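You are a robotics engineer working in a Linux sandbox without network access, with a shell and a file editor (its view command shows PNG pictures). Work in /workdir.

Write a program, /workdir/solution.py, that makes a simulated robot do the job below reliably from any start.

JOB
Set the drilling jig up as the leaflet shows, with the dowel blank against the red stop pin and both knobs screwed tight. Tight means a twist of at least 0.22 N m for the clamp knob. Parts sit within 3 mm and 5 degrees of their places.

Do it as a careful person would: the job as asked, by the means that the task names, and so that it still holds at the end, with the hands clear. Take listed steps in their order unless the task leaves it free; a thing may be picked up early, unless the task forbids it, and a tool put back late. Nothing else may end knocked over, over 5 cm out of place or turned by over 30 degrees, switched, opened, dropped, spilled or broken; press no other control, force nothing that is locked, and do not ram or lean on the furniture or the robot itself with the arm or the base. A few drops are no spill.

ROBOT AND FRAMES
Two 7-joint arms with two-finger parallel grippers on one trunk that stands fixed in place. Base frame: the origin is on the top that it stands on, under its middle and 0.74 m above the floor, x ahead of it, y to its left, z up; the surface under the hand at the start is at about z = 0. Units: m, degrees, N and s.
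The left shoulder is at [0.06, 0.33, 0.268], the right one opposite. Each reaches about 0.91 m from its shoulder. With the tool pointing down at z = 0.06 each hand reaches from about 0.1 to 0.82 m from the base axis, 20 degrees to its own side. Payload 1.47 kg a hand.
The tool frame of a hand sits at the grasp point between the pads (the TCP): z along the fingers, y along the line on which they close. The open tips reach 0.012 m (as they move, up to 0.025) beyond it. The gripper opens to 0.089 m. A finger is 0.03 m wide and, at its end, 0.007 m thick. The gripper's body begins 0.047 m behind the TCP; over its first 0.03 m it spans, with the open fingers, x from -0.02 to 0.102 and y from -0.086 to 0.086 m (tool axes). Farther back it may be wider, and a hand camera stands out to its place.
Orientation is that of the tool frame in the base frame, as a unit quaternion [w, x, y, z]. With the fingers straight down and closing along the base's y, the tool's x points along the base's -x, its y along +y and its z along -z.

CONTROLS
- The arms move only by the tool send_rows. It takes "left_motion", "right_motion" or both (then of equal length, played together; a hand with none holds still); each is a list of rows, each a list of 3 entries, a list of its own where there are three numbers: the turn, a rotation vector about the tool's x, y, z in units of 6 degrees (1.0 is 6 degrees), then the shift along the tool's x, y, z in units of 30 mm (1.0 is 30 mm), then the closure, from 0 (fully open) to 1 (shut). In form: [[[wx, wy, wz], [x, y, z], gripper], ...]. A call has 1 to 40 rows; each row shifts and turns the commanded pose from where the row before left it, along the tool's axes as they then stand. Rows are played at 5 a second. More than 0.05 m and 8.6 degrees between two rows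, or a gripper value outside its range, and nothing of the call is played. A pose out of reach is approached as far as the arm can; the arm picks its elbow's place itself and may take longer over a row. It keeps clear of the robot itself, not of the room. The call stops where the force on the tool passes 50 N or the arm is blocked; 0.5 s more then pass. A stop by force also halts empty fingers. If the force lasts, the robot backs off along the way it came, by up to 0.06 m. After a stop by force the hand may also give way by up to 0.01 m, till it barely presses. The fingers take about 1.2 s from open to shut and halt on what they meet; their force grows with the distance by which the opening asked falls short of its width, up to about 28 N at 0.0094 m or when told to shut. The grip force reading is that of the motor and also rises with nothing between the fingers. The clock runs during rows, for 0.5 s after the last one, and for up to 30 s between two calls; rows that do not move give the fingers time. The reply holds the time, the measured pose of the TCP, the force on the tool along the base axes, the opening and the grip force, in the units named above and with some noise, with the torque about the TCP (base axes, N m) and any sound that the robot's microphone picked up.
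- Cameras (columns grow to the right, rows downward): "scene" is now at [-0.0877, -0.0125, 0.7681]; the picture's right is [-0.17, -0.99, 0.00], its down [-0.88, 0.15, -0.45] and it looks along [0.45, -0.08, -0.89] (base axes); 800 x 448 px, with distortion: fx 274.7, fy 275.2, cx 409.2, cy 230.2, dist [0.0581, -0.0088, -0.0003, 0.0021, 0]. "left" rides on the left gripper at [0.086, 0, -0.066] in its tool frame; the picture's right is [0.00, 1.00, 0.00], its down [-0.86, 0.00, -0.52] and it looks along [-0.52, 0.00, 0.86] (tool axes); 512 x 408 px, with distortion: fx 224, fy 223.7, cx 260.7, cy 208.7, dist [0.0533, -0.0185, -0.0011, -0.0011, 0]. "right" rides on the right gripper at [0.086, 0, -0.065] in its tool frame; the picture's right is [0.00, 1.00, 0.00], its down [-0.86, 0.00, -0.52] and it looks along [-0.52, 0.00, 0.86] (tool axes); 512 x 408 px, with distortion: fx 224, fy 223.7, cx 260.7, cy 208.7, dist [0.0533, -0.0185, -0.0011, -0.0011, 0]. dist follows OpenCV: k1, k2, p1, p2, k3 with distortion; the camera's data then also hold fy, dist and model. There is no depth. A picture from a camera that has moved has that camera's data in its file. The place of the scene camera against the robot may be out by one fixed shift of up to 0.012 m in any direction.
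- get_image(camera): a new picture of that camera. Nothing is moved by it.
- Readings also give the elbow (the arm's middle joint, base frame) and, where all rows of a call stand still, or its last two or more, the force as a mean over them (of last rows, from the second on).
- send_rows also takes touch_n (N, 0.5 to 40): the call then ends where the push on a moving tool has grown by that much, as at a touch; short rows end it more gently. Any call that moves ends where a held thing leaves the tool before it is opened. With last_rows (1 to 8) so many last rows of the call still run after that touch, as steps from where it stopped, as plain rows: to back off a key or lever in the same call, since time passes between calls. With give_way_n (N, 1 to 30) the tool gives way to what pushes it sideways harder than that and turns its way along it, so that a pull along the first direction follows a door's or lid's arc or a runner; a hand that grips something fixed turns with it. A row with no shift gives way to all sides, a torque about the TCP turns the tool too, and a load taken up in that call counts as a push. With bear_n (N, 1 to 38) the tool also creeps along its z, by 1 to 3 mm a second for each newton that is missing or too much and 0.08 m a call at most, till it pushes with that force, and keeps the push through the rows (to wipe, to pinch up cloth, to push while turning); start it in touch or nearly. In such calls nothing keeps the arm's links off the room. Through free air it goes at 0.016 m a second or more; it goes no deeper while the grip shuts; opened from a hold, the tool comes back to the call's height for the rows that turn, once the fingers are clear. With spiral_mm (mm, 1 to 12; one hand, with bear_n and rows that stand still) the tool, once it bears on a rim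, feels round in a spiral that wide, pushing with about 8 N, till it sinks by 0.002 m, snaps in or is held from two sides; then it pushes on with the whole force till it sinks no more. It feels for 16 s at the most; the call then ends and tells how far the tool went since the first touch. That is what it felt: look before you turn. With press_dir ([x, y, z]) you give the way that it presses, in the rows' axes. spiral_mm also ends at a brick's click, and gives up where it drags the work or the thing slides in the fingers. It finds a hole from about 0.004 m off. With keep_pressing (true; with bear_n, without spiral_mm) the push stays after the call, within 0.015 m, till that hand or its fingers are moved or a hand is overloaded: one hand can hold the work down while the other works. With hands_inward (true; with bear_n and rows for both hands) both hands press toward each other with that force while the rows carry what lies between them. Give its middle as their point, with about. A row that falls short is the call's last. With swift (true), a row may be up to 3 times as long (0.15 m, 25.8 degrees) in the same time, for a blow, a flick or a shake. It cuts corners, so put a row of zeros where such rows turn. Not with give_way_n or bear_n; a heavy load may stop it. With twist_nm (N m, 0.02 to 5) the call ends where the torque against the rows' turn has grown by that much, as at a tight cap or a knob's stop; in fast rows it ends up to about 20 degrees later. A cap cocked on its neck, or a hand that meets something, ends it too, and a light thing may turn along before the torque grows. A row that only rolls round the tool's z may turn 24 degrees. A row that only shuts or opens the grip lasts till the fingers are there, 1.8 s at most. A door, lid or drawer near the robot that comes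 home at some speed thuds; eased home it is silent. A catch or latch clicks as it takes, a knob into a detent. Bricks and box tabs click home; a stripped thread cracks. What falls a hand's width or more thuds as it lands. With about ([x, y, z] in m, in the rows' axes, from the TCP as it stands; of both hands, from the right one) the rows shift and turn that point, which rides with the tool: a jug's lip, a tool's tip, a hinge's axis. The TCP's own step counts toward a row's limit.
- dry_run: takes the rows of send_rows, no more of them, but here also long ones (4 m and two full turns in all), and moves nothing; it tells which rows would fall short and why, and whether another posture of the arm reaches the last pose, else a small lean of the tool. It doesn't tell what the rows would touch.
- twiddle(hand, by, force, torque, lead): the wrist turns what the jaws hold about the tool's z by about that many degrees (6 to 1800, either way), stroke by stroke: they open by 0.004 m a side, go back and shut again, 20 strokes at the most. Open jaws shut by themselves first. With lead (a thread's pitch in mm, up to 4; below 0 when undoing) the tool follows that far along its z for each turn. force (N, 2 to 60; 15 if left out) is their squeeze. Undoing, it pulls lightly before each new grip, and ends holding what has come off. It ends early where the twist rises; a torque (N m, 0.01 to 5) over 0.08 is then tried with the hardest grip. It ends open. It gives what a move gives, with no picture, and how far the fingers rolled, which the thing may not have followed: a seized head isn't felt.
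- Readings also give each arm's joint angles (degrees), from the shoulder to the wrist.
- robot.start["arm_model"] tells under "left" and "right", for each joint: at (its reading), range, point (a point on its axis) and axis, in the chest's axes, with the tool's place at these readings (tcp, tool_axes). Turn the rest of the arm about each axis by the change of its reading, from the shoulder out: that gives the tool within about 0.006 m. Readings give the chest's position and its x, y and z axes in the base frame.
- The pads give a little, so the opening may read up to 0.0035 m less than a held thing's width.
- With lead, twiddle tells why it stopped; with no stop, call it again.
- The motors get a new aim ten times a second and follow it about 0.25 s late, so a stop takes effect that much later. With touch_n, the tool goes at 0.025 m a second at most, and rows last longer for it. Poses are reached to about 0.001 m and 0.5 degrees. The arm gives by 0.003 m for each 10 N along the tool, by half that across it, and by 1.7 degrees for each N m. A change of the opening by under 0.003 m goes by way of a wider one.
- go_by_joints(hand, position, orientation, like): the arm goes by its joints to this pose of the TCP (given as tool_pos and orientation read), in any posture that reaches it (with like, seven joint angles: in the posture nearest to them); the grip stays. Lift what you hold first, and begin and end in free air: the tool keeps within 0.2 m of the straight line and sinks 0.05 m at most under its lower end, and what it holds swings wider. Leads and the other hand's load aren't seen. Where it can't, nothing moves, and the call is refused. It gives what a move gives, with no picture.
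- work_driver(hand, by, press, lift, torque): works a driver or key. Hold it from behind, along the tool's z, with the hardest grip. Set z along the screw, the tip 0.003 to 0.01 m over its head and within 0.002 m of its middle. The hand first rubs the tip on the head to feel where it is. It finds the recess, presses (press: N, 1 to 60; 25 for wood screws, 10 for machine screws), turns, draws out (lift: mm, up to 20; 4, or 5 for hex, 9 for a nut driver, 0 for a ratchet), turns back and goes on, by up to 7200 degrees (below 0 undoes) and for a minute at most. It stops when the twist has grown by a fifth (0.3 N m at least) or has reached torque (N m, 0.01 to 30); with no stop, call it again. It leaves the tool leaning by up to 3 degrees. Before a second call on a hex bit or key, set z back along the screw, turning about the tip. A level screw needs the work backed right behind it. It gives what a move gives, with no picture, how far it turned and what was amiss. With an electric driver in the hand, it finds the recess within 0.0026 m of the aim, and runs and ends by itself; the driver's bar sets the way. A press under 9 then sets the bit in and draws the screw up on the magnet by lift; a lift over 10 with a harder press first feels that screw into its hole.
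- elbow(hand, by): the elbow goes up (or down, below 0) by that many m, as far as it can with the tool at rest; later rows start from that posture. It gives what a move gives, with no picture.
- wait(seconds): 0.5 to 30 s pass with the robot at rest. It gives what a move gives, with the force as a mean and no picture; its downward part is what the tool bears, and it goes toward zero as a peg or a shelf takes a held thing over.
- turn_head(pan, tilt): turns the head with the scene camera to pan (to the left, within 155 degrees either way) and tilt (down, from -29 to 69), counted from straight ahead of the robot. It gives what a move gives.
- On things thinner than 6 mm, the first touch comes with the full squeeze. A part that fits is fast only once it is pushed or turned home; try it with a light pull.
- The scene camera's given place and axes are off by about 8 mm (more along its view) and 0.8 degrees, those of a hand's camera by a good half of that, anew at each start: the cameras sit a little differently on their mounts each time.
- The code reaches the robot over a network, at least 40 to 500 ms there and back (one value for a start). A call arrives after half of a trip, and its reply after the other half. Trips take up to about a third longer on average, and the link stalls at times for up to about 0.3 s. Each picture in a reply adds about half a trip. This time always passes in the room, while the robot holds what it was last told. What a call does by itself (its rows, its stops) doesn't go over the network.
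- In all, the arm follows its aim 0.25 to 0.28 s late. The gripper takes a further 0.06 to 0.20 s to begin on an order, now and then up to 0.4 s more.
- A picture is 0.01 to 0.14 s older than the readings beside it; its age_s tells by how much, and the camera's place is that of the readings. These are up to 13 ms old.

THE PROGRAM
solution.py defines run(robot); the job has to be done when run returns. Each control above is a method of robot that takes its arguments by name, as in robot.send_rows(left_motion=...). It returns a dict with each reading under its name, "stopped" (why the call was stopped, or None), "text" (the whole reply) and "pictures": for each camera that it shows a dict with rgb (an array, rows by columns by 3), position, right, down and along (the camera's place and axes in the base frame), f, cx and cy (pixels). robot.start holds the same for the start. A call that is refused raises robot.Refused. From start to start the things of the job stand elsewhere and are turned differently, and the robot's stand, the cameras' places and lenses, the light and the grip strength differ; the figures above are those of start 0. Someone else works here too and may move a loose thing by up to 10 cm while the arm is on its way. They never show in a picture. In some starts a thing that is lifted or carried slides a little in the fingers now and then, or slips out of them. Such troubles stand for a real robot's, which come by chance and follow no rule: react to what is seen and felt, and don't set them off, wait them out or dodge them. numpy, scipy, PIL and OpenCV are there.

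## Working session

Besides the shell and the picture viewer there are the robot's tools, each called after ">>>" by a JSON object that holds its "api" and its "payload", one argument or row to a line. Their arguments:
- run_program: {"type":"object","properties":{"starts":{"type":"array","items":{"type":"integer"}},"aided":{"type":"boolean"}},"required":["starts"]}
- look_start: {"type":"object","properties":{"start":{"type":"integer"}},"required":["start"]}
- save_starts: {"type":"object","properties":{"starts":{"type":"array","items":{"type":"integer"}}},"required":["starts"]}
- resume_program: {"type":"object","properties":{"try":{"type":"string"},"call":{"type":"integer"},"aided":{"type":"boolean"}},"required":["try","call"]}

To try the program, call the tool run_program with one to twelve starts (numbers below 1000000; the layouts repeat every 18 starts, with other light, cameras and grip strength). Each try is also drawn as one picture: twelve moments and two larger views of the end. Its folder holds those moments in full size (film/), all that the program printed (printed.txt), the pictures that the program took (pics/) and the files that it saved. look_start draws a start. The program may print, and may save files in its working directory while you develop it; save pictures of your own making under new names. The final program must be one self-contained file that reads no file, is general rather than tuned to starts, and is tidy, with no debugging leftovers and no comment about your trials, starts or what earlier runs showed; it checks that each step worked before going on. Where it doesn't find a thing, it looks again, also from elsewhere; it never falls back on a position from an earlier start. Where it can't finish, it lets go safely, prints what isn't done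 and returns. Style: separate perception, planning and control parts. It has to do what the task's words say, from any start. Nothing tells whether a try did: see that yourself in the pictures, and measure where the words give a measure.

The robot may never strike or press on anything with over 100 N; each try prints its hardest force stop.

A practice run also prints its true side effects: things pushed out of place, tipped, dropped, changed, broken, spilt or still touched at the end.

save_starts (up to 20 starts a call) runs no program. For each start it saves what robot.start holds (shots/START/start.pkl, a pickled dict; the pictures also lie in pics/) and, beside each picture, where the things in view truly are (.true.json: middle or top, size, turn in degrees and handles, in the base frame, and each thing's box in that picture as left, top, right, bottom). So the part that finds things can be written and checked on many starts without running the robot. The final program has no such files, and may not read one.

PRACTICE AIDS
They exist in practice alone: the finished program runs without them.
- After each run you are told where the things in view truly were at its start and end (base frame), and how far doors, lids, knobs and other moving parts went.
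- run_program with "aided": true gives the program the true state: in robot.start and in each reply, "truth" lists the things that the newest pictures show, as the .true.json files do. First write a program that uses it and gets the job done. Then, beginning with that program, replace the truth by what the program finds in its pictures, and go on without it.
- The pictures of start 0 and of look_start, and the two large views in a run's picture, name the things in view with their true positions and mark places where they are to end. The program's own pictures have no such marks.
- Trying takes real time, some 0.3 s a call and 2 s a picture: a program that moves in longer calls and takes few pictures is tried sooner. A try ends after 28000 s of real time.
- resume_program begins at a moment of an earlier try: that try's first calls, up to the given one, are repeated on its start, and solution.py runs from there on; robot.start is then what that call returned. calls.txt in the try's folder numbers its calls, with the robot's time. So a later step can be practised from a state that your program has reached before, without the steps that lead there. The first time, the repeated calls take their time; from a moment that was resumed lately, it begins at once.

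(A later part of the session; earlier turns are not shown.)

```bash
cd /workdir && cat src/e_fit.py src/f_find.py
```

```text
def fit_edges(views, shape, place, spread, reaches, blockers=()):
    """The values, starting from zero, for which place(values, view) lays the shape's edges on those of the pictures.

    spread is how far each value is expected to stray; the edges are sought within each of the reaches (px) in turn.
    """
    spread = np.maximum(spread, 1e-7)
    values = np.zeros(len(spread))
    for reach in reaches:
        matches = []
        for view in views:
            points, pixels, normals = view.edges(shape, place(values, view), blockers)
            if len(points):
                offsets, clarity = view.nearest_edges(pixels, normals, reach)
                matches.append((view, points, pixels + offsets[:, None] * normals, normals, clarity))
        if not matches:
            break

        def misses(trial):
            return np.concatenate([np.sum((view.pixels(carry(place(trial, view), points)) - found) * normals, 1)
                                   for view, points, found, normals, _ in matches])

        miss = misses(values)
        slopes = np.stack([(misses(values + 0.01 * step) - miss) / 0.01 for step in np.diag(spread)], 1)
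        trust = np.concatenate([match[4] for match in matches])
        change = np.zeros(len(spread))
        for scale in (1.0, 0.6, 0.4, 0.3, 0.3):
            weights = trust / (1 + ((miss + slopes @ change) / (scale * reach)) ** 2) ** 2
            change = -np.linalg.solve(slopes.T @ (weights[:, None] * slopes) + np.eye(len(spread)),
                                      slopes.T @ (weights * miss) + values / spread)
        values = values + change * spread
    return values


def agreement(views, shape, frame, blockers=(), slack=1.5, evenly=False):
    """How well the pictures show the shape at this pose: near 0 for chance, near 1 where all its edges are there.

    Counted evenly, the edges in each direction have an equal say, however few they are.
    """
    scores = []
    for view in views:
        _, pixels, normals = view.edges(shape, frame, blockers)
        if len(pixels):
            offsets, _ = view.nearest_edges(pixels, normals, slack)
            edginess = view.edginess(pixels + offsets[:, None] * normals, normals, 0.8)
            weights = 1 / np.mean((normals @ normals.T) ** 4, 1) if evenly else np.ones(len(pixels))
            scores.extend(edginess * np.exp(-(offsets / slack) ** 2) * weights / weights.mean())
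    return float(np.sum(scores) / max(len(scores), 0.5 * len(shape.points)))


def search(views, shape, frames, reach, step, blockers=(), keep=3, axes=np.eye(3)[:2]):
    """The poses that best match the pictures among the frames, each slid over a grid along two axes."""
    ticks = np.arange(-round(reach / step), round(reach / step) + 1) * step
    shifts = np.stack(np.meshgrid(ticks, ticks), -1).reshape(-1, 2) @ axes
    found = []
    for frame in frames:
        total, count = np.zeros(len(shifts)), 0
        for view in views:
            points, _, normals = view.edges(shape, frame, blockers)
            some = slice(None, None, len(shape.points) // 150 + 1)
            if len(points):
                distance = np.linalg.norm(frame[:3, 3] - view.eye[:3, 3])
                blur = float(np.clip(round(step * view.camera.focal[0] / distance) / 2, 1, 4))
                pixels = view.pixels(carry(frame, points[some]) + shifts[:, None])
                total += view.edginess(pixels, normals[some], blur).sum(1)
                count += pixels.shape[1]
        scores = total.reshape(len(ticks), -1) / (count + 20)
        peaks = np.flatnonzero(scores == ndimage.maximum_filter(scores, 3))
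        found += [(scores.flat[peak], frame, shifts[peak]) for peak in peaks]
    return [shifted(frame, shift) for _, frame, shift in sorted(found, key=lambda item: -item[0])[:keep]]


def refine(views, shape, frame, spread, blockers=(), reaches=(4, 3, 2, 1.5), axes=np.eye(3)):
    """The pose near the frame that fits the pictures best, and its agreement.

    spread is how far it may stray along, and then about, the axes.
    """
    def place(values, _=None):
        return pose(frame[:3, 3] + values[:3] @ axes, Rotation.from_rotvec(values[3:] @ axes).as_matrix() @ frame[:3, :3])

    best = place(fit_edges(views, shape, place, spread, reaches, blockers))
    return best, agreement(views, shape, best, blockers)


def has_colour(tones, colour):
    red, yellow = tones[..., 0], tones[..., 1]
    (least_red, most_red), (least_yellow, most_yellow) = COLOURS[colour]
    return (red > least_red) & (red < most_red) & (yellow > least_yellow) & (yellow < most_yellow)


COLOURS = {"brown": ((0.15, 0.45), (0.07, 0.4)), "pale wood": ((-0.06, 0.26), (0.07, 0.42)),
           "teal": ((-2, -0.2), (-0.3, 0.2)), "red": ((0.5, 3), (-0.2, 0.5)), "grey": ((-0.1, 0.12), (-0.1, 0.14)),
           "brass": ((0, 0.6), (0.3, 3))}


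def cue(view, colour):
    """Where the picture may show a thing of this colour; on the grey table, grey things show by their edges."""
    coloured = has_colour(view.tones, colour).astype(np.float32)
    if colour != "grey":
        return coloured
    slope = ndimage.gaussian_gradient_magnitude(view.tones[..., 2], 0.8)
    inserts_filled = cv2.erode(cv2.dilate(coloured, np.ones((11, 11))), np.ones((13, 13)))
    return inserts_filled * np.clip(slope / 0.04 - 0.3, 0, 1)


def mosaic(views, grid, value, blockers=(), unseen=0.0):
    """For each point of the grid, the mean of value(view, points) over the views that show it."""
    points = grid.reshape(-1, 3)
    total, count = np.full(len(points), 1e-3 * unseen), np.full(len(points), 1e-3)
    for view in views:
        seen = np.concatenate([view.shows(batch, blockers) for batch in np.array_split(points, 16)])
        total[seen] += value(view, points[seen])
        count += seen
    return (total / count).reshape(grid.shape[:2])


def peaks(scores, grid, apart, count):
    """The grid's cells with the highest scores above zero, each one a distance apart from the better ones."""
    scores, found = scores.copy(), []
    while len(found) < count and scores.max() > 0:
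        found.append(np.unravel_index(scores.argmax(), scores.shape))
        scores[np.linalg.norm(grid - grid[found[-1]], axis=2) < apart] = 0
    return found


def distinct(fits, apart):
    """The poses with their scores, the best first, but for those that lie close to a better one."""
    kept = []
    for frame, score in sorted(fits, key=lambda fit: -fit[1]):
        if all(separation(frame, other)[0] > apart for other, _ in kept):
            kept.append((frame, score))
    return kept


def footprint_filter(shape, frame, step):
    """Weights on a level grid that reward the shape's footprint, and count a margin round it against it."""
    corners = [carry(frame, solid)[:, :2] - frame[:2, 3] for solid in shape.hulls]
    half = int((np.abs(np.vstack(corners)).max() + 12 * MM) / step) + 1
    inside = np.zeros((2 * half + 1,) * 2, np.uint8)
    for solid in corners:
        cv2.fillConvexPoly(inside, cv2.convexHull(np.int32(16 * (solid[:, ::-1] / step + half))), 1, shift=4)
    beyond = ndimage.distance_transform_edt(1 - inside) * step
    margin = (beyond > 4 * MM) & (beyond <= 12 * MM)
    return np.float32(inside / inside.sum() - 0.6 * margin / margin.sum())


def turn_step(shape):
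    """The turn that moves the shape's farthest corner by a few millimetres."""
    return min(6 * MM / np.linalg.norm(shape.corners - shape.corners.mean(0), axis=1).max(), 15 * DEG)


def period_of(kind, frame):
    """The turn about the vertical that leaves a part in this pose looking the same."""
    return kind.period * DEG if abs(frame[2, 2]) > 0.99 else 2 * np.pi


def spots(views, kind, rest, area, count, blockers=()):
    """The likeliest poses of a part in an area by its colour and footprint, with scores; rest has its height and tilt."""
    step = 3 * MM
    grid = table_grid(*area, step, carry(rest, np.array(kind.marks) * MM)[:, 2].mean())
    cues = {view: cue(view, kind.colour) for view in views}
    share = np.float32(mosaic(views, grid, lambda view, points: sample(cues[view], view.pixels(points)), blockers))
    frames = [upright(yaw=yaw) @ rest for yaw in np.arange(0, period_of(kind, rest) + 1e-3, turn_step(kind.shape))]
    scores = np.array([cv2.filter2D(share, -1, footprint_filter(kind.shape, frame, step)) for frame in frames])
    turns, scores = scores.argmax(0), scores.max(0)
    return [(shifted(frames[turns[cell]], grid[cell] * (1, 1, 0)), scores[cell])
            for cell in peaks(scores - 0.04, grid, 0.02, count)]


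def likeness(views, kind, frame, blockers=()):
    """How well the pictures show the part at this pose, in its edges and in its colour (0 to 1)."""
    marks = carry(frame, np.array(kind.marks) * MM)
    tones = np.vstack([sample(view.tones, view.pixels(marks))[view.shows(marks, blockers)] for view in views])
    coloured = np.mean(has_colour(tones, kind.colour)) if len(tones) else 0.5
    return agreement(views, kind.shape, frame, blockers) * min(0.3 + 1.4 * coloured, 1)


def nearest_views(views, points, blockers):
    """The few views that show the points best."""
    merits = {view: view.shows(points, blockers).mean() / np.linalg.norm(view.eye[:3, 3] - points.mean(0))
              for view in views}
    return sorted((view for view in views if merits[view] > 0), key=merits.get)[-4:]


def pinpoint(views, kind, guess, reach, swing, blockers=()):
    """The part's pose within reach and swing of a guess that has its height and tilt, and how like it the pictures are."""
    views = nearest_views(views, carry(guess, np.array(kind.marks) * MM), blockers)
    if not views:
        return guess, 0.0
    swing, step = min(swing, period_of(kind, guess) / 2), turn_step(kind.shape)
    turns = np.arange(-round(swing / step), round(swing / step) + 1) * step
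    frames = [pose(guess[:3, 3], rot_z(turn) @ guess[:3, :3]) for turn in turns]
    grain = np.clip(min(np.linalg.norm(view.eye[:3, 3] - guess[:3, 3]) for view in views) / 100, 1.5 * MM, 3 * MM)
    fits = [refine(views, kind.shape, frame, [3 * MM, 3 * MM, 0, 0, 0, min(swing, 0.1)], blockers, (3, 2, 1.5, 1.5))[0]
            for frame in search(views, kind.shape, frames, reach, grain, blockers)]
    fits = [(frame, likeness(views, kind, frame, blockers)) for frame in fits]
    return max(fits, key=lambda fit: fit[1], default=(guess, 0.0))


def find_in_hand(view, kind, guess, blockers):
    """The pose of a held part, which may have slid or swung between the pads, and how like it the picture is."""
    axes, pads = view.tool[:3, :3].T, carry(view.tool, (0, 0, 0.012))
    frames = [pose(pads) @ nudge(np.r_[0, 0, 0, swing * DEG * axes[1]]) @ pose(-pads) @ guess
              for swing in range(-24, 25, 4)]
    spread = [1.5 * MM, 0.3 * MM, 1.5 * MM, 0.002, 0.02, 0.002]
    fits = []
    for frame in [guess] + search([view], kind.shape, frames, 0.012, 1.5 * MM, blockers, 4, axes[::2]):
        frame = refine([view], kind.shape, frame, spread, blockers, (4, 3, 2, 1.5, 1.5), axes)[0]
        fits.append((frame, likeness([view], kind, frame, blockers)))
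    dbg('   in hand', *[fmt(inverse(guess) @ f) + ' %.2f' % s for f, s in fits[:3]])  #dbg
    best = max(fits, key=lambda fit: fit[1])
    return best if best[1] > fits[0][1] + (0.15 if fits[0][1] > 0.3 else 0.05) else fits[0]


def find_seated(views, kind, seat, blockers):
    """The pose of a part that has been put in its seat, and how like it the pictures are."""
    frame = pinpoint(views, kind, seat, 0.002, np.pi if kind is KNOB else 0, blockers)[0]
    frame = refine(views, kind.shape, frame, [2 * MM] * 3 + [0.03] * 3, blockers)[0]
    return frame, likeness(views, kind, frame, blockers)


def find_parts(views, kind, rest, area, blockers=()):
    """The places in the area that look like the part in this rest, as poses and likenesses, the best first."""
    guesses = spots(views, kind, rest, area, 36 if kind.colour == "grey" else 8, blockers)
    swing = (6 if kind is DOWEL else 60) * DEG
    return distinct([pinpoint(views, kind, guess, 0.015, swing, blockers) for guess, _ in guesses], 0.02)


def attitudes(kind):
    """Rotations that cover all the ways in which a part can be turned, a coarse step apart."""
    step = min(2.2 * turn_step(kind.shape), 18 * DEG)
    for tilt in np.arange(0, kind.steepest * DEG + step / 2, step):
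        for heading in np.linspace(0, 2 * np.pi, round(2 * np.pi * abs(np.sin(tilt)) / step) or 1, endpoint=False):
            for spin in np.arange(0, kind.period * DEG or step, step):
                yield rot_z(heading) @ rot_y(tilt) @ rot_z(spin - heading)


def find_askew(views, kind, middle, blockers):
    """Poses in which the pictures may show a part that has its middle near a point, in whatever attitude."""
    frames = [kind.turned(pose(middle - kind.middle), turn) for turn in attitudes(kind)]
    frames = search(views, kind.shape, frames, 0.016, 4 * MM, blockers, min(120, len(frames) // 3))
    frames = [shifted(frame, rise * MM * UP) for frame in frames for rise in (-14, -7, 0, 7, 14)]
    return [loosened(views, kind, frame, blockers) for frame in search(views, kind.shape, frames, 0.006, 3 * MM, blockers, 30)]


def loosened(views, kind, frame, blockers):
    """The pose near this one that fits best if the part may also rise and tilt."""
    return refine(views, kind.shape, frame, [5 * MM] * 3 + [0.15] * 3, blockers, (5, 4, 3, 2, 1.5, 1.5))[0]


def sight_of(views, kind, frame, blockers):
    """How many whole sights of the part the pictures would hold if it lay in this pose."""
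    return sum(len(view.edges(kind.shape, frame, blockers)[0]) for view in views) / kind.shape.usual_count


def shows_brass(views, frame, blockers):
    """Whether most of the pictures show brass where a knob in this pose has its core."""
    core = carry(frame, np.vstack([at_height(circle(5, 8), z) for z in (0, 2.5, 17.6)]) * MM)
    tones = [sample(view.tones, view.pixels(core))[view.shows(core, blockers)] for view in views]
    return np.mean([has_colour(seen, "brass").any() for seen in tones if len(seen)] or [0]) > 0.5


class Fit:
    """A pose in which the pictures may show a part. A free fit is marked down, as it always suits them a little better."""

    def __init__(self, views, kind, frame, blockers, free=False):
        self.frame, self.middle = kind.squared(frame), carry(frame, kind.middle)
        self.score = likeness(views, kind, frame, blockers) - 0.06 * free
        self.sight = sight_of(views, kind, frame, blockers)
        if kind.colour == "grey" and tilt_of(frame) > 20 * DEG:  # seen edge-on, any two parallel lines would suit it
            self.score = min(self.score, agreement(views, kind.shape, frame, blockers, evenly=True))
        self.credible = (self.score > kind.bar(frame) and self.sight > (1.5 if free else 1.0)
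                         and (kind is not KNOB or shows_brass(views, frame, blockers)))
        self.convincing = self.credible and self.score > kind.bar(frame) + 0.12 and self.sight > 2.0

    @property
    def evidence(self):
        """How many of the pictures' edges it accounts for; the outline alone may suit several attitudes."""
        return self.sight * (self.score - 0.3) * (1.2 if tilt_of(self.frame) < 5 * DEG else 1)


def leads(views, kind, area, blockers):
    """The points in the area at which the pictures most suggest the part's middle, the likeliest first."""
    found = [spot for level in np.arange(0, STUD_TOP, 14) * MM
             for spot in spots(views, kind, kind.lying(level=level), area, 8, blockers)]
    return [carry(frame, kind.middle) for frame, _ in distinct(found, 0.03)]


def find_wall(views, base, blockers):
    """The y of the table's edge to the right of the jig and its leaflet, where the wall begins."""
    grid = table_grid((0.1, 0.6), (-1.1, min(base[1, 3] - 0.26, -0.42)), 2 * MM)[::3, ::-1]

    def change(view, points):
        pixels = view.pixels(points)
        along = view.pixels(points + (MM, 0, 0)) - pixels
        return view.contrast(pixels, along[:, ::-1] * (1, -1) / np.linalg.norm(along, axis=1, keepdims=True))

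    edges = []
    for view in views:
        changes = mosaic([view], grid, change, blockers, unseen=-1)
        lines = [y for y, line in zip(grid[0, :, 1], changes.T)
                 if np.sum(line >= 0) > 25 and np.percentile(line[line >= 0], 35) > 4]
        edges += lines[:1]
    dbg('   wall', np.array(edges) / MM)  #dbg
    return float(np.median(edges)) if edges else None


def find_leaflets(views):
    """The leaflets that stand at the back of the table: each shows as a long step from its grey to paper white."""
    step = 4 * MM
    grid = table_grid((0.25, 0.7), (-1.0, 1.0), step)

    def rises(view, points):
        table, paper = (sample(view.tones, view.pixels(points + (x * MM, 0, 0))) for x in (-9, 9))
        return (paper[:, 2] - table[:, 2] > 0.15) & has_colour(paper, "grey")

    foot = ndimage.maximum_filter1d(mosaic(views, grid, rises, unseen=0.3), 3, 0)
    inner, outer = (ndimage.uniform_filter1d(foot, round(width / step), 1) for width in (0.42, 0.54))
    scores = ndimage.gaussian_filter(2 * inner - 0.54 / 0.42 * outer, 1.5)
    feet = grid[(scores == ndimage.maximum_filter(scores, (7, 61))) & (scores > 0.25)]
    frames = [refine(views, LEAFLET, pose(foot), [4 * MM, 10 * MM, 0, 0, 0, 0.02], reaches=(8, 6, 4, 3))[0]
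              for foot in feet]
    fits = distinct([(frame, agreement(views, LEAFLET, frame, slack=3)) for frame in frames], 0.4)
    dbg('   leaflets', [fmt(f)[:13] + ' %.2f' % s for f, s in fits])  #dbg
    return [frame for frame, score in fits if score > 0.45]


def find_base(views):
    """The jig's base, to a centimetre or so."""
    guesses = []
    for spot, _ in spots(views, JIG, np.eye(4), ((0.0, 0.7), (-0.7, 0.5)), 1):
        for end in (0, 180):
            frames = [spot @ upright(yaw=(end + turn) * DEG) for turn in range(-15, 16, 3)]
            guesses += search(views, BASE, frames, 0.06, 0.006)
    best, most = None, 0.4
    for guess in guesses:
        fits = [refine([view], BASE, guess, [0.01] * 3 + [0.005, 0.005, 0.03], reaches=(6, 4, 3, 2)) for view in views]
        frame, score = max(fits, key=lambda fit: fit[1])
        if score > most:
            best, most = upright(*frame[:2, 3], 0, yaw_of(frame)), score
    dbg('   base', best is not None and fmt(best), round(most, 2))  #dbg
    return best


def calibrate(views, base, base_known):
    """Sets the mount of the views' camera so that all of them see the base at one place, which is returned."""
    camera, corners = views[0].camera, BASE.corners[::5]
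    sightings = []
    for view in views:
        guesses = search([view], BASE, [base @ upright(yaw=yaw * DEG) for yaw in (-2, 0, 2)], 0.024, 0.003)
        fits = [refine([view], BASE, guess, [0.005] * 3 + [0.01] * 3, reaches=(6, 4, 3, 2, 1.5)) for guess in guesses]
        frame, score = max(fits, key=lambda fit: fit[1], default=(base, 0))
        dbg('   sighting', fmt(frame), round(score, 2))  #dbg
        if score > 0.35 and len(view.edges(BASE, frame)[0]) > 0.25 * len(BASE.points):
            sightings.append((view, inverse(view.eye) @ frame))
    if len(sightings) < 3:
        return None
    spread = np.array([4 * MM] * 3 + [0.7 * DEG] * 3 + [1e-5 if base_known else 0.02] * 3)

    def moved_base(values):
        return base @ upright(values[6], values[7], 0, values[8])

    def misses(values):
        gaps = [carry(view.eye @ nudge(values[:6]) @ seen, corners) - carry(moved_base(values), corners)
                for view, seen in sightings]
        return np.r_[np.ravel(gaps) / MM, values / spread]

    values = least_squares(misses, np.zeros(9), loss="soft_l1", x_scale=spread).x
    camera.mount, base = camera.mount @ nudge(values[:6]), moved_base(values)
    dbg('   handeye', values[:3] / MM, values[3:6] / DEG, fmt(base))  #dbg
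    views = [view for view, _ in sightings]
    values = fit_edges(views, BASE, lambda trial, view: view.eye @ inverse(view.eye @ nudge(trial[:6])) @ moved_base(trial),
                       spread, (3, 2, 1.5, 1.5))
    camera.mount, base = camera.mount @ nudge(values[:6]), moved_base(values)
    dbg('   joint', values[:3] / MM, values[3:6] / DEG, fmt(base), [round(agreement([v], BASE, base), 2) for v in views])  #dbg
    return base if agreement(views, BASE, base) > 0.4 else None
```

```bash
cd /workdir && cat src/g_kin.py && sed -n 1,230p src/h_plan.py
```

```text
# ======================================================================================================================
# Planning
# ======================================================================================================================

def hand_balls(gap):
    """Balls (x, y, z, radius) that fill the hand at this opening, in the tool's frame."""
    half, tip = gap / 2 / MM, tip_reach(gap) / MM
    side = [(x, half + 3.5, tip - 4, 4) for x in (-11, -4, 4, 11)] + [(x, half + 3.5, tip, 0) for x in (-15, 15)]
    side += [(x, half + 6.5, tip - back, 7) for x in (-8, 0, 8) for back in (14, 24, 34)]
    side += [(0, half + 6, tip - 48, 14), (0, 44 + 0.68 * half, tip - 78, 13), (0, 26 + 0.84 * half, tip - 63, 11)]
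    side += [(0, 33, -68, 21), (0, 25, -95, 30), (0, 16, -130, 38), (0, 42, -172, 14)]
    middle = [(0, 0, -68, 21), (-47, 0, -92, 18), (-47, 0, -114, 18), (92, 0, -80, 21), (60, 0, -105, 12),
              (0, 0, -180, 41), (0, 0, -220, 43), (0, 0, -255, 45)]
    return np.array(side + [(x, -y, z, r) for x, y, z, r in side] + middle) * MM


def moved_balls(balls, origin, axes):
    centres = origin[..., None, :] + balls[:, :3] @ np.swapaxes(axes, -1, -2)
    return np.concatenate([centres, np.broadcast_to(balls[:, 3:], centres.shape[:-1] + (1,))], -1)


def ball_gaps(balls, others):
    """The free distance from each ball to the nearest of the others."""
    squares = (np.sum(balls[..., :3] ** 2, -1)[..., None] + np.sum(others[..., None, :, :3] ** 2, -1)
               - 2 * balls[..., :3] @ np.swapaxes(others[..., :3], -1, -2))
    return np.min(np.sqrt(np.maximum(squares, 0)) - others[..., None, :, 3], -1) - balls[..., 3]


class ArmModel:
    """The kinematics of one arm, with its joints' axes alternately along and across the links, and its bulk."""

    def __init__(self, model, chest):
        frame, points, axes = np.eye(4), [], []
        for axis, point, reading in zip(np.array(model["axis"]), np.array(model["point"]), model["at"]):
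            points.append(carry(frame, point))
            axes.append(frame[:3, :3] @ axis)
            frame = frame @ pose(point) @ nudge(np.r_[0, 0, 0, -axis * reading * DEG]) @ pose(-point)
        in_plane = np.array([1.0, 0.0, 1.0])
        self.signs = np.sign(np.sum(axes, 1))
        self.shoulder = points[0] + chest
        self.upper_arm = (points[3] - points[0]) * in_plane
        self.forearm = (points[5] - points[3]) * in_plane
        self.hand = (carry(frame, model["tcp"]) - points[5]) * in_plane
        self.tool_axes = np.round(frame[:3, :3] @ np.transpose(model["tool_axes"]))
        self.clockwise = self.signs[6] * self.tool_axes[2, 2]
        self.limits = np.array(model["range"]) * DEG
        self.limits[0], self.limits[1, 0] = SHOULDER_SWIVEL * np.array([-1, 1]), -SHOULDER_BACKWARD
        self.column = COLUMN_BALLS + np.r_[self.shoulder[:2], 0, 0]
        self.fixed_balls = np.vstack([self.column, np.r_[self.shoulder, UPPER_ARM_BALLS[0, 3]]])

    def links(self, joints):
        """The origins and axes of shoulder, elbow, wrist and tool, for one posture or many."""
        q = np.moveaxis(np.asarray(joints) * self.signs, -1, 0)
        at_shoulder = rot_z(q[0]) @ rot_y(q[1])
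        above_elbow = at_shoulder @ rot_z(q[2])
        at_elbow = above_elbow @ rot_y(q[3])
        at_wrist = at_elbow @ rot_z(q[4])
        beyond_wrist = at_wrist @ rot_y(q[5])
        elbow = self.shoulder + above_elbow @ self.upper_arm
        wrist = elbow + at_elbow @ self.forearm
        return [(self.shoulder + 0 * elbow, at_shoulder), (elbow, at_elbow), (wrist, at_wrist),
                (wrist + beyond_wrist @ self.hand, beyond_wrist @ rot_z(q[6]) @ self.tool_axes)]

    def tool(self, joints):
        return pose(*self.links(joints)[-1])

    def elbow(self, joints):
        return self.links(joints)[1][0]

    def balls(self, joints, on_tool):
        """The balls that fill the arm, from the shoulder out, and then the given ones that ride on its tool."""
        groups = [UPPER_ARM_BALLS, ELBOW_BALLS, WRIST_BALLS, on_tool]
        return np.concatenate([moved_balls(group, *link) for link, group in zip(self.links(joints), groups)], -2)

    def margins(self, joints):
        return np.minimum(joints - self.limits[:, 0], self.limits[:, 1] - joints)

    def postures(self, tool, step=10 * DEG):
        """The joint angles that reach a tool pose, for angles of the last joint a step apart."""
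        heading = np.arctan2(*(tool[:3, 3] - self.shoulder)[1::-1])
        across = rot_z(heading)[:, 1] @ tool[:3, :3] @ self.tool_axes.T
        q7 = wrap(np.arctan2(across[0], across[1]) + np.arange(0, 2 * np.pi, step))
        beyond_wrist = tool[:3, :3] @ self.tool_axes.T @ rot_z(-q7)
        span = tool[:3, 3] - beyond_wrist @ self.hand - self.shoulder
        length = np.linalg.norm(span, axis=1)
        upper, fore = np.linalg.norm(self.upper_arm), np.linalg.norm(self.forearm)
        bend = (length ** 2 - upper ** 2 - fore ** 2) / (2 * upper * fore)
        q4 = np.arccos(np.clip(bend, -1, 1)) + np.arctan2(*self.upper_arm[::2]) - np.arctan2(*self.forearm[::2])
        folded, line = self.upper_arm + rot_y(q4) @ self.forearm, span / length[:, None]
        elbow_up = (rot_z(np.arctan2(line[:, 1], line[:, 0]))
                    @ rot_y(np.arccos(line[:, 2]) - np.arctan2(folded[:, 0], folded[:, 2])))
        # The elbow swings round the line from shoulder to wrist until the forearm is square to the sixth axis.
        forearm, sixth = (elbow_up @ rot_y(q4))[..., 2], beyond_wrist[..., 1]
        fixed = np.sum(forearm * line, 1) * np.sum(line * sixth, 1)
        cosine, sine = np.sum(forearm * sixth, 1) - fixed, np.sum(np.cross(line, forearm) * sixth, 1)
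        swing = -fixed / (np.hypot(cosine, sine) + 1e-12)
        solvable = (np.abs(bend) < 1) & (np.abs(swing) < 1)
        found = []
        for side, lean in itertools.product((1, -1), repeat=2):
            angle = np.arctan2(sine, cosine) + side * np.arccos(np.clip(swing, -1, 1))
            a = Rotation.from_rotvec(line * angle[:, None]).as_matrix() @ elbow_up
            b = np.swapaxes(a @ rot_y(q4), 1, 2) @ beyond_wrist
            joints = self.signs * np.c_[
                np.arctan2(lean * a[:, 1, 2], lean * a[:, 0, 2]), lean * np.arccos(np.clip(a[:, 2, 2], -1, 1)),
                np.arctan2(lean * a[:, 2, 1], -lean * a[:, 2, 0]), q4,
                np.arctan2(-b[:, 0, 1], b[:, 1, 1]), np.arctan2(-b[:, 2, 0], b[:, 2, 2]), q7]
            found.append(joints[solvable & np.all(self.margins(joints) > 0, 1)])
        return np.vstack(found)


# The shoulder is kept from turning the arm backward, where the robot may choose a posture of its own.
SHOULDER_SWIVEL, SHOULDER_BACKWARD = 135 * DEG, 66 * DEG
COLUMN_BALLS = MM * np.array([(0, 0, 0, 66), (0, 0, 40, 64), (0, 0, 75, 64), (0, 0, 100, 58), (0, 0, 130, 53), (0, 0, 170, 53),
                              (0, 0, 215, 53)])
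UPPER_ARM_BALLS = MM * np.array([(0, 0, 0, 52), (0, 75, 0, 55), (0, 70, 60, 52), (0, 25, 115, 52), (0, 0, 180, 48),
                                 (0, 0, 235, 48)])
ELBOW_BALLS = MM * np.array([(0, 40, 0, 52), (0, -10, 0, 52), (0, -68, 0, 48), (-40, -68, 40, 45), (-77, -62, 80, 45),
                             (-77, -10, 90, 48), (-77, 0, 150, 46), (-77, 0, 205, 45)])
WRIST_BALLS = MM * np.array([(0, 0, -90, 45), (0, 45, -55, 42), (0, 62, 0, 44), (0, 0, 0, 45)])

FIRST_WRIST_BALL = len(UPPER_ARM_BALLS) + len(ELBOW_BALLS)


def solids_of(shape, frame, margin):
    """The shape's convex solids at this pose, grown by a margin, each as the normals and offsets of its faces."""
    return [(normals @ frame[:3, :3].T, offsets + normals @ frame[:3, :3].T @ frame[:3, 3] + margin)
            for normals, offsets in shape.solids]


def behind(normal, offset):
    """The solid that fills everything behind a plane."""
    return np.array([normal], float), np.array([offset])


class Obstacles:
    def __init__(self, solids):
        self.normals, self.offsets = (np.concatenate(column) for column in zip(*solids))
        self.firsts = np.cumsum([0] + [len(offsets) for _, offsets in solids[:-1]])

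    def distances(self, points):
        """At least how far each point is from the nearest solid."""
        batches = np.array_split(points.reshape(-1, 3), points.size // 1500 + 1)
        return np.concatenate([np.maximum.reduceat(batch @ self.normals.T - self.offsets, self.firsts, 1).min(1)
                               for batch in batches]).reshape(points.shape[:-1])


class Planner:
    """Chooses postures and ways for one arm among convex solids and the balls that fill the other arm.

    berth is the distance to keep between the robot's own parts.
    """

    def __init__(self, arm, solids, other_arm, berth=0.02):
        self.arm, self.obstacles, self.other_arm, self.berth = arm, Obstacles(solids), other_arm, berth

    def gaps(self, balls, berth):
        """The free distance round each ball; the bigger ones are less sure of their place."""
        room = self.obstacles.distances(balls[..., :3]) - balls[..., 3]
        unsure = np.interp(balls[..., 3], [0.015, 0.045], [0, 0.01])
        return np.minimum(room - unsure, ball_gaps(balls, self.other_arm) - berth)

    def clearance(self, joints, on_tool, closer=0.0):
        """The free distance round each ball of the arm, from the room and from the arm's own first links."""
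        balls, berth = self.arm.balls(joints, on_tool), self.berth - closer
        gaps, outer = self.gaps(balls, berth), balls[..., FIRST_WRIST_BALL:, :]
        own = np.minimum(ball_gaps(outer, self.arm.column), ball_gaps(outer, balls[..., :len(UPPER_ARM_BALLS), :]))
        gaps[..., FIRST_WRIST_BALL:] = np.minimum(gaps[..., FIRST_WRIST_BALL:], own - berth)
        return gaps

    def strain(self, joints):
        """How awkward postures are: near a joint's end, with the elbow swung aside, or with it close to something."""
        cramped = np.maximum(1 - self.arm.margins(joints) / EASY_MARGINS, 0)
        shoulder, elbow, wrist, _ = (origin for origin, _ in self.arm.links(joints))
        sideways = np.cross(wrist - shoulder, UP)
        swing = np.sum((elbow - shoulder) * sideways, -1) / (np.linalg.norm(sideways, axis=-1) + 1e-6)
        room = self.clearance(joints, np.zeros((0, 4)))[..., 2:].min(-1)
        return (6 * np.sum(cramped ** 2, -1) + 8 * np.abs(swing) + 10 * np.maximum(0.4 - elbow[..., 2], 0)
                + 0.4 * np.abs(joints[..., 2]) + 0.25 * np.abs(joints[..., 4]) + 30 * np.maximum(0.04 - room, 0))

    def stance(self, tools, on_tool, near=None):
        """The cost and the postures of the easiest way for the tool to pass through nearby poses, or None."""
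        spare = min(self.gaps(moved_balls(on_tool, tool[:3, 3], tool[:3, :3]), self.berth).min() for tool in tools)
        if spare < 0:
            return None
        costs, chains = None, []
        for tool in tools:
            joints = self.arm.postures(tool, 5 * DEG)
            joints = joints[self.arm.margins(joints).min(1) > 4 * DEG]
            joints = joints[self.clearance(joints, on_tool[on_tool[:, 3] > 0.01]).min(1) > 0]
            if not len(joints):
                return None
            strain = self.strain(joints) / len(tools)
            if costs is None:
                costs, chains = strain + (0 if near is None else effort(joints, near)), joints[:, None]
            else:
                steps = np.abs(joints[:, None] - chains[:, -1]).max(2)
                total = costs + np.where(steps < 40 * DEG, 0.5 * steps, np.inf)
                costs = total.min(1) + strain
                chains = np.concatenate([chains[total.argmin(1)], joints[:, None]], 1)
        cost = costs.min() + 200 * max(0.006 - spare, 0)
        return (cost, chains[costs.argmin()]) if np.isfinite(cost) else None

    def rolls(self, joints, on_tool):
        """The postures through which the last joint alone can roll the tool clockwise, for one stroke at a knob."""
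        postures = joints + np.outer(np.arange(0, 121, 10) * DEG, np.eye(7)[6]) * self.arm.clockwise
        free = (self.clearance(postures, on_tool, 5 * MM).min(1) > 0) & (self.arm.margins(postures)[:, 6] > 22 * DEG)
        return postures[:np.argmin(np.r_[free, False])]

    def raised(self, joints):
        """The nearest posture with the tool somewhat higher."""
        postures = self.arm.postures(shifted(self.arm.tool(joints), 0.07 * UP), 5 * DEG)
        return min(postures, key=lambda posture: effort(posture, joints), default=joints)

    def route(self, start, goal, on_tool):
        """Postures that lead from start to goal in straight lines of the joints, or None.

        What is too close to something at either end may stay as close, and no closer, on its way out.
        """
        pinched = [np.minimum(self.clearance(end, on_tool) - 2 * MM, 0) for end in (start, goal)]
        leeway = np.where(np.arange(len(pinched[0])) < FIRST_WRIST_BALL, 1.5, 0.25)

        def free(first, last):
            joints = np.linspace(first, last, int(effort(first, last) / 0.012) + 2)
            allowed = [(effort(joints, end)[:, None] < leeway) * depth for end, depth in zip((start, goal), pinched)]
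            return np.all(self.clearance(joints, on_tool) >= np.minimum(*allowed))

        trees = [[[end], [end, above]] if free(end, above := self.raised(end)) else [[end]] for end in (start, goal)]
        way = next((out + back[::-1] for out in trees[0] for back in trees[1] if free(out[-1], back[-1])), None)
        chance = np.random.default_rng(0)
        for attempt in range(0 if way else 1200):
            grown, other = trees[attempt % 2], trees[1 - attempt % 2]
            wish = start + chance.random() * (goal - start) + chance.normal(size=7) * min(0.1 + attempt / 200, 1.2)
            wish = np.clip(wish, self.arm.limits[:, 0] + 6 * DEG, self.arm.limits[:, 1] - 6 * DEG)
            branch = min(grown, key=lambda branch: effort(branch[-1], wish))
            tip = branch[-1] + (wish - branch[-1]) * min(1, chance.uniform(0.1, 0.5) / effort(wish, branch[-1]))
            if free(branch[-1], tip):
                grown.append(branch + [tip])
                facing = min(other, key=lambda branch: effort(branch[-1], tip))
                if free(tip, facing[-1]):
                    way = (grown[-1] + facing[::-1])[::-1 if attempt % 2 else 1]
                    break
        if way is None:
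            return None
        kept = [0]
        while kept[-1] < len(way) - 1:
            kept.append(next(index for index in range(len(way) - 1, kept[-1], -1)
                             if index == kept[-1] + 1 or free(way[kept[-1]], way[index])))
        return [way[index] for index in kept[1:]]


EASY_MARGINS = DEG * np.array([25, 8, 25, 16, 30, 20, 45])
SWEEP = np.array([0.45, 0.45, 0.3, 0.4, 0.2, 0.25, 0.08])


def effort(joints, others):
    """About how far the arm sweeps between postures."""
    return np.abs(joints - others) @ SWEEP


class Room:
    """What is known of the table: the wall beside it, the leaflets, the jig, the parts and their holders."""

    def __init__(self):
        self.wall, self.base, self.leaflets, self.holders, self.parts = None, None, [], [], kit()
        self.doubt = 12 * MM

    @property
    def back(self):
        return min([frame[0, 3] + 0.193 for frame in self.leaflets], default=0.55)

    @property
    def area(self):
        return (0.0, self.back), (self.wall, self.base[1, 3] + 0.5)

    def seat(self, part):
        return self.base @ pose(np.array(part.seat) * MM)

    def over_jig(self, point, margin=0.0):
        return bool(np.all(np.abs(carry(inverse(self.base), point)[:2]) < BASE.corners.max(0)[:2] + margin))

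    def hover(self, frame):
        """The height to which a part is lifted from this pose, and from which it is lowered to it."""
        return 0.122 if self.over_jig(frame[:3, 3]) else PASSING_HEIGHT + 0.012

    def free_spots(self, part):
        """Poses on the table with room round them for the part: some near it, then some that both arms reach."""
        grid = table_grid((0.18, 0.5), (self.wall + 0.08, self.base[1, 3] + 0.28), 0.02, 0.01).reshape(-1, 3)
        spots = [pose(point * (1, 1, 0), self.base[:3, :3]) for point in grid]
        outline = np.array([carry(spot, part.kind.shape.corners * (1, 1, 0) + 0.01 * UP) for spot in spots])
        room = Obstacles(self.solids(part)[1:]).distances(outline).min(1)
        columns = np.linalg.norm(np.abs(grid[:, :2]) - (0.06, 0.33), axis=1)
        costs = (np.linalg.norm(grid - (part.frame[:3, 3] + self.base[:3, 3]) / 2, axis=1)
                 + 3 * np.maximum(0.27 - columns, 0) + 8 * np.maximum(0.055 - room, 0))
        nearest, near, shared = (
            peaks(np.where(room > 0.025, 1 / cost, 0)[None], grid[None], 0.06, count)
            for cost, count in ((np.linalg.norm(grid - carry(part.frame, part.kind.middle), axis=1) + MM, 1), (costs, 4),
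                                (costs + 4 * np.maximum(np.abs(grid[:, 1]) - 0.15, 0), 4)))
        return [spots[index] for _, index in dict.fromkeys(near + nearest + shared)]

    def allows(self, part, frame):
        """Whether the part can lie in this pose: on something, and not in anything that has no hollows."""
        def distances(points, things):
            solids = [solid for shape, place in things for solid in solids_of(shape, place, 0.0)]
            return Obstacles([behind(UP, 0.0), *solids]).distances(carry(frame, points))

        outside = np.vstack([part.kind.shape.corners, part.kind.shape.points])
        whole = [(other.kind.shape, other.frame) for other in self.loose(part) if other not in self.holders]
        whole += [thing for thing in self.fixtures() if thing[0] is not BASE]
        bearing = [thing for thing in self.things(part, holders=True) if thing[0] not in (LEAFLET, STAND)]
        return (np.mean(distances(np.vstack([outside, (outside + part.kind.middle) / 2]), whole) < -2 * MM) < 0.1
                and distances(outside, bearing).min() < 5 * MM)

    def loose(self, but):
        return [part for part in self.holders + self.parts if part.frame is not None and not part.seated and part is not but]

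    def fixtures(self):
        return [(STAND, np.eye(4)), (BASE, self.base)] + [(LEAFLET, frame) for frame in self.leaflets]

    def things(self, but=None, holders=False):
        return self.fixtures() + [(part.kind.shape, part.frame) for part in self.parts + self.holders * holders
                                  if part.frame is not None and part is not but]

    def solids(self, but=None, passing=False):
        """All that the arm must keep clear of; in passing, it keeps above whatever else may lie on the table."""
        solids = [behind(UP, PASSING_HEIGHT if passing else 0.0), behind((0, 1, 0), self.wall + 2 * MM + self.doubt),
                  behind((-1, 0, 0), 8 * MM + self.doubt - self.back)]
        for shape, frame in self.things(but, holders=True):
            margin = {LEAFLET: 4 * MM + self.doubt, STAND: 7 * MM}.get(shape, 0.5 * MM)
            solids += solids_of(shape, frame, margin + (8 * MM if passing else 0))
        return solids


PASSING_HEIGHT = 0.066


def load_balls(shape, grip):
    """Points all over a held thing, as balls in the tool's frame."""
    points = carry(grip, np.vstack([shape.corners[::2], shape.points[::6]] + [rod[0] for rod in shape.rods]))
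    return np.c_[points, np.zeros(len(points))]


def viewpoints(point, height, heading):
    """Poses of the tool at this height from which its camera looks down on the point, each with a cost."""
    for turn, slant in itertools.product((0, -20, 20, -40, 40), (15, 0, 28, 38)):
        yaw, ahead = (heading + turn) * DEG, (height + 0.066) * np.tan(slant * DEG) - 0.086
        yield hanging(np.r_[point[:2], height] + ahead * rot_z(yaw)[:, 0], yaw), abs(turn) / 30 + abs(slant - 15) / 20


def waiting_postures(planner):
    """Easy postures in which an arm waits high on its own side, and the strain of each."""
    arm, found = planner.arm, []
```

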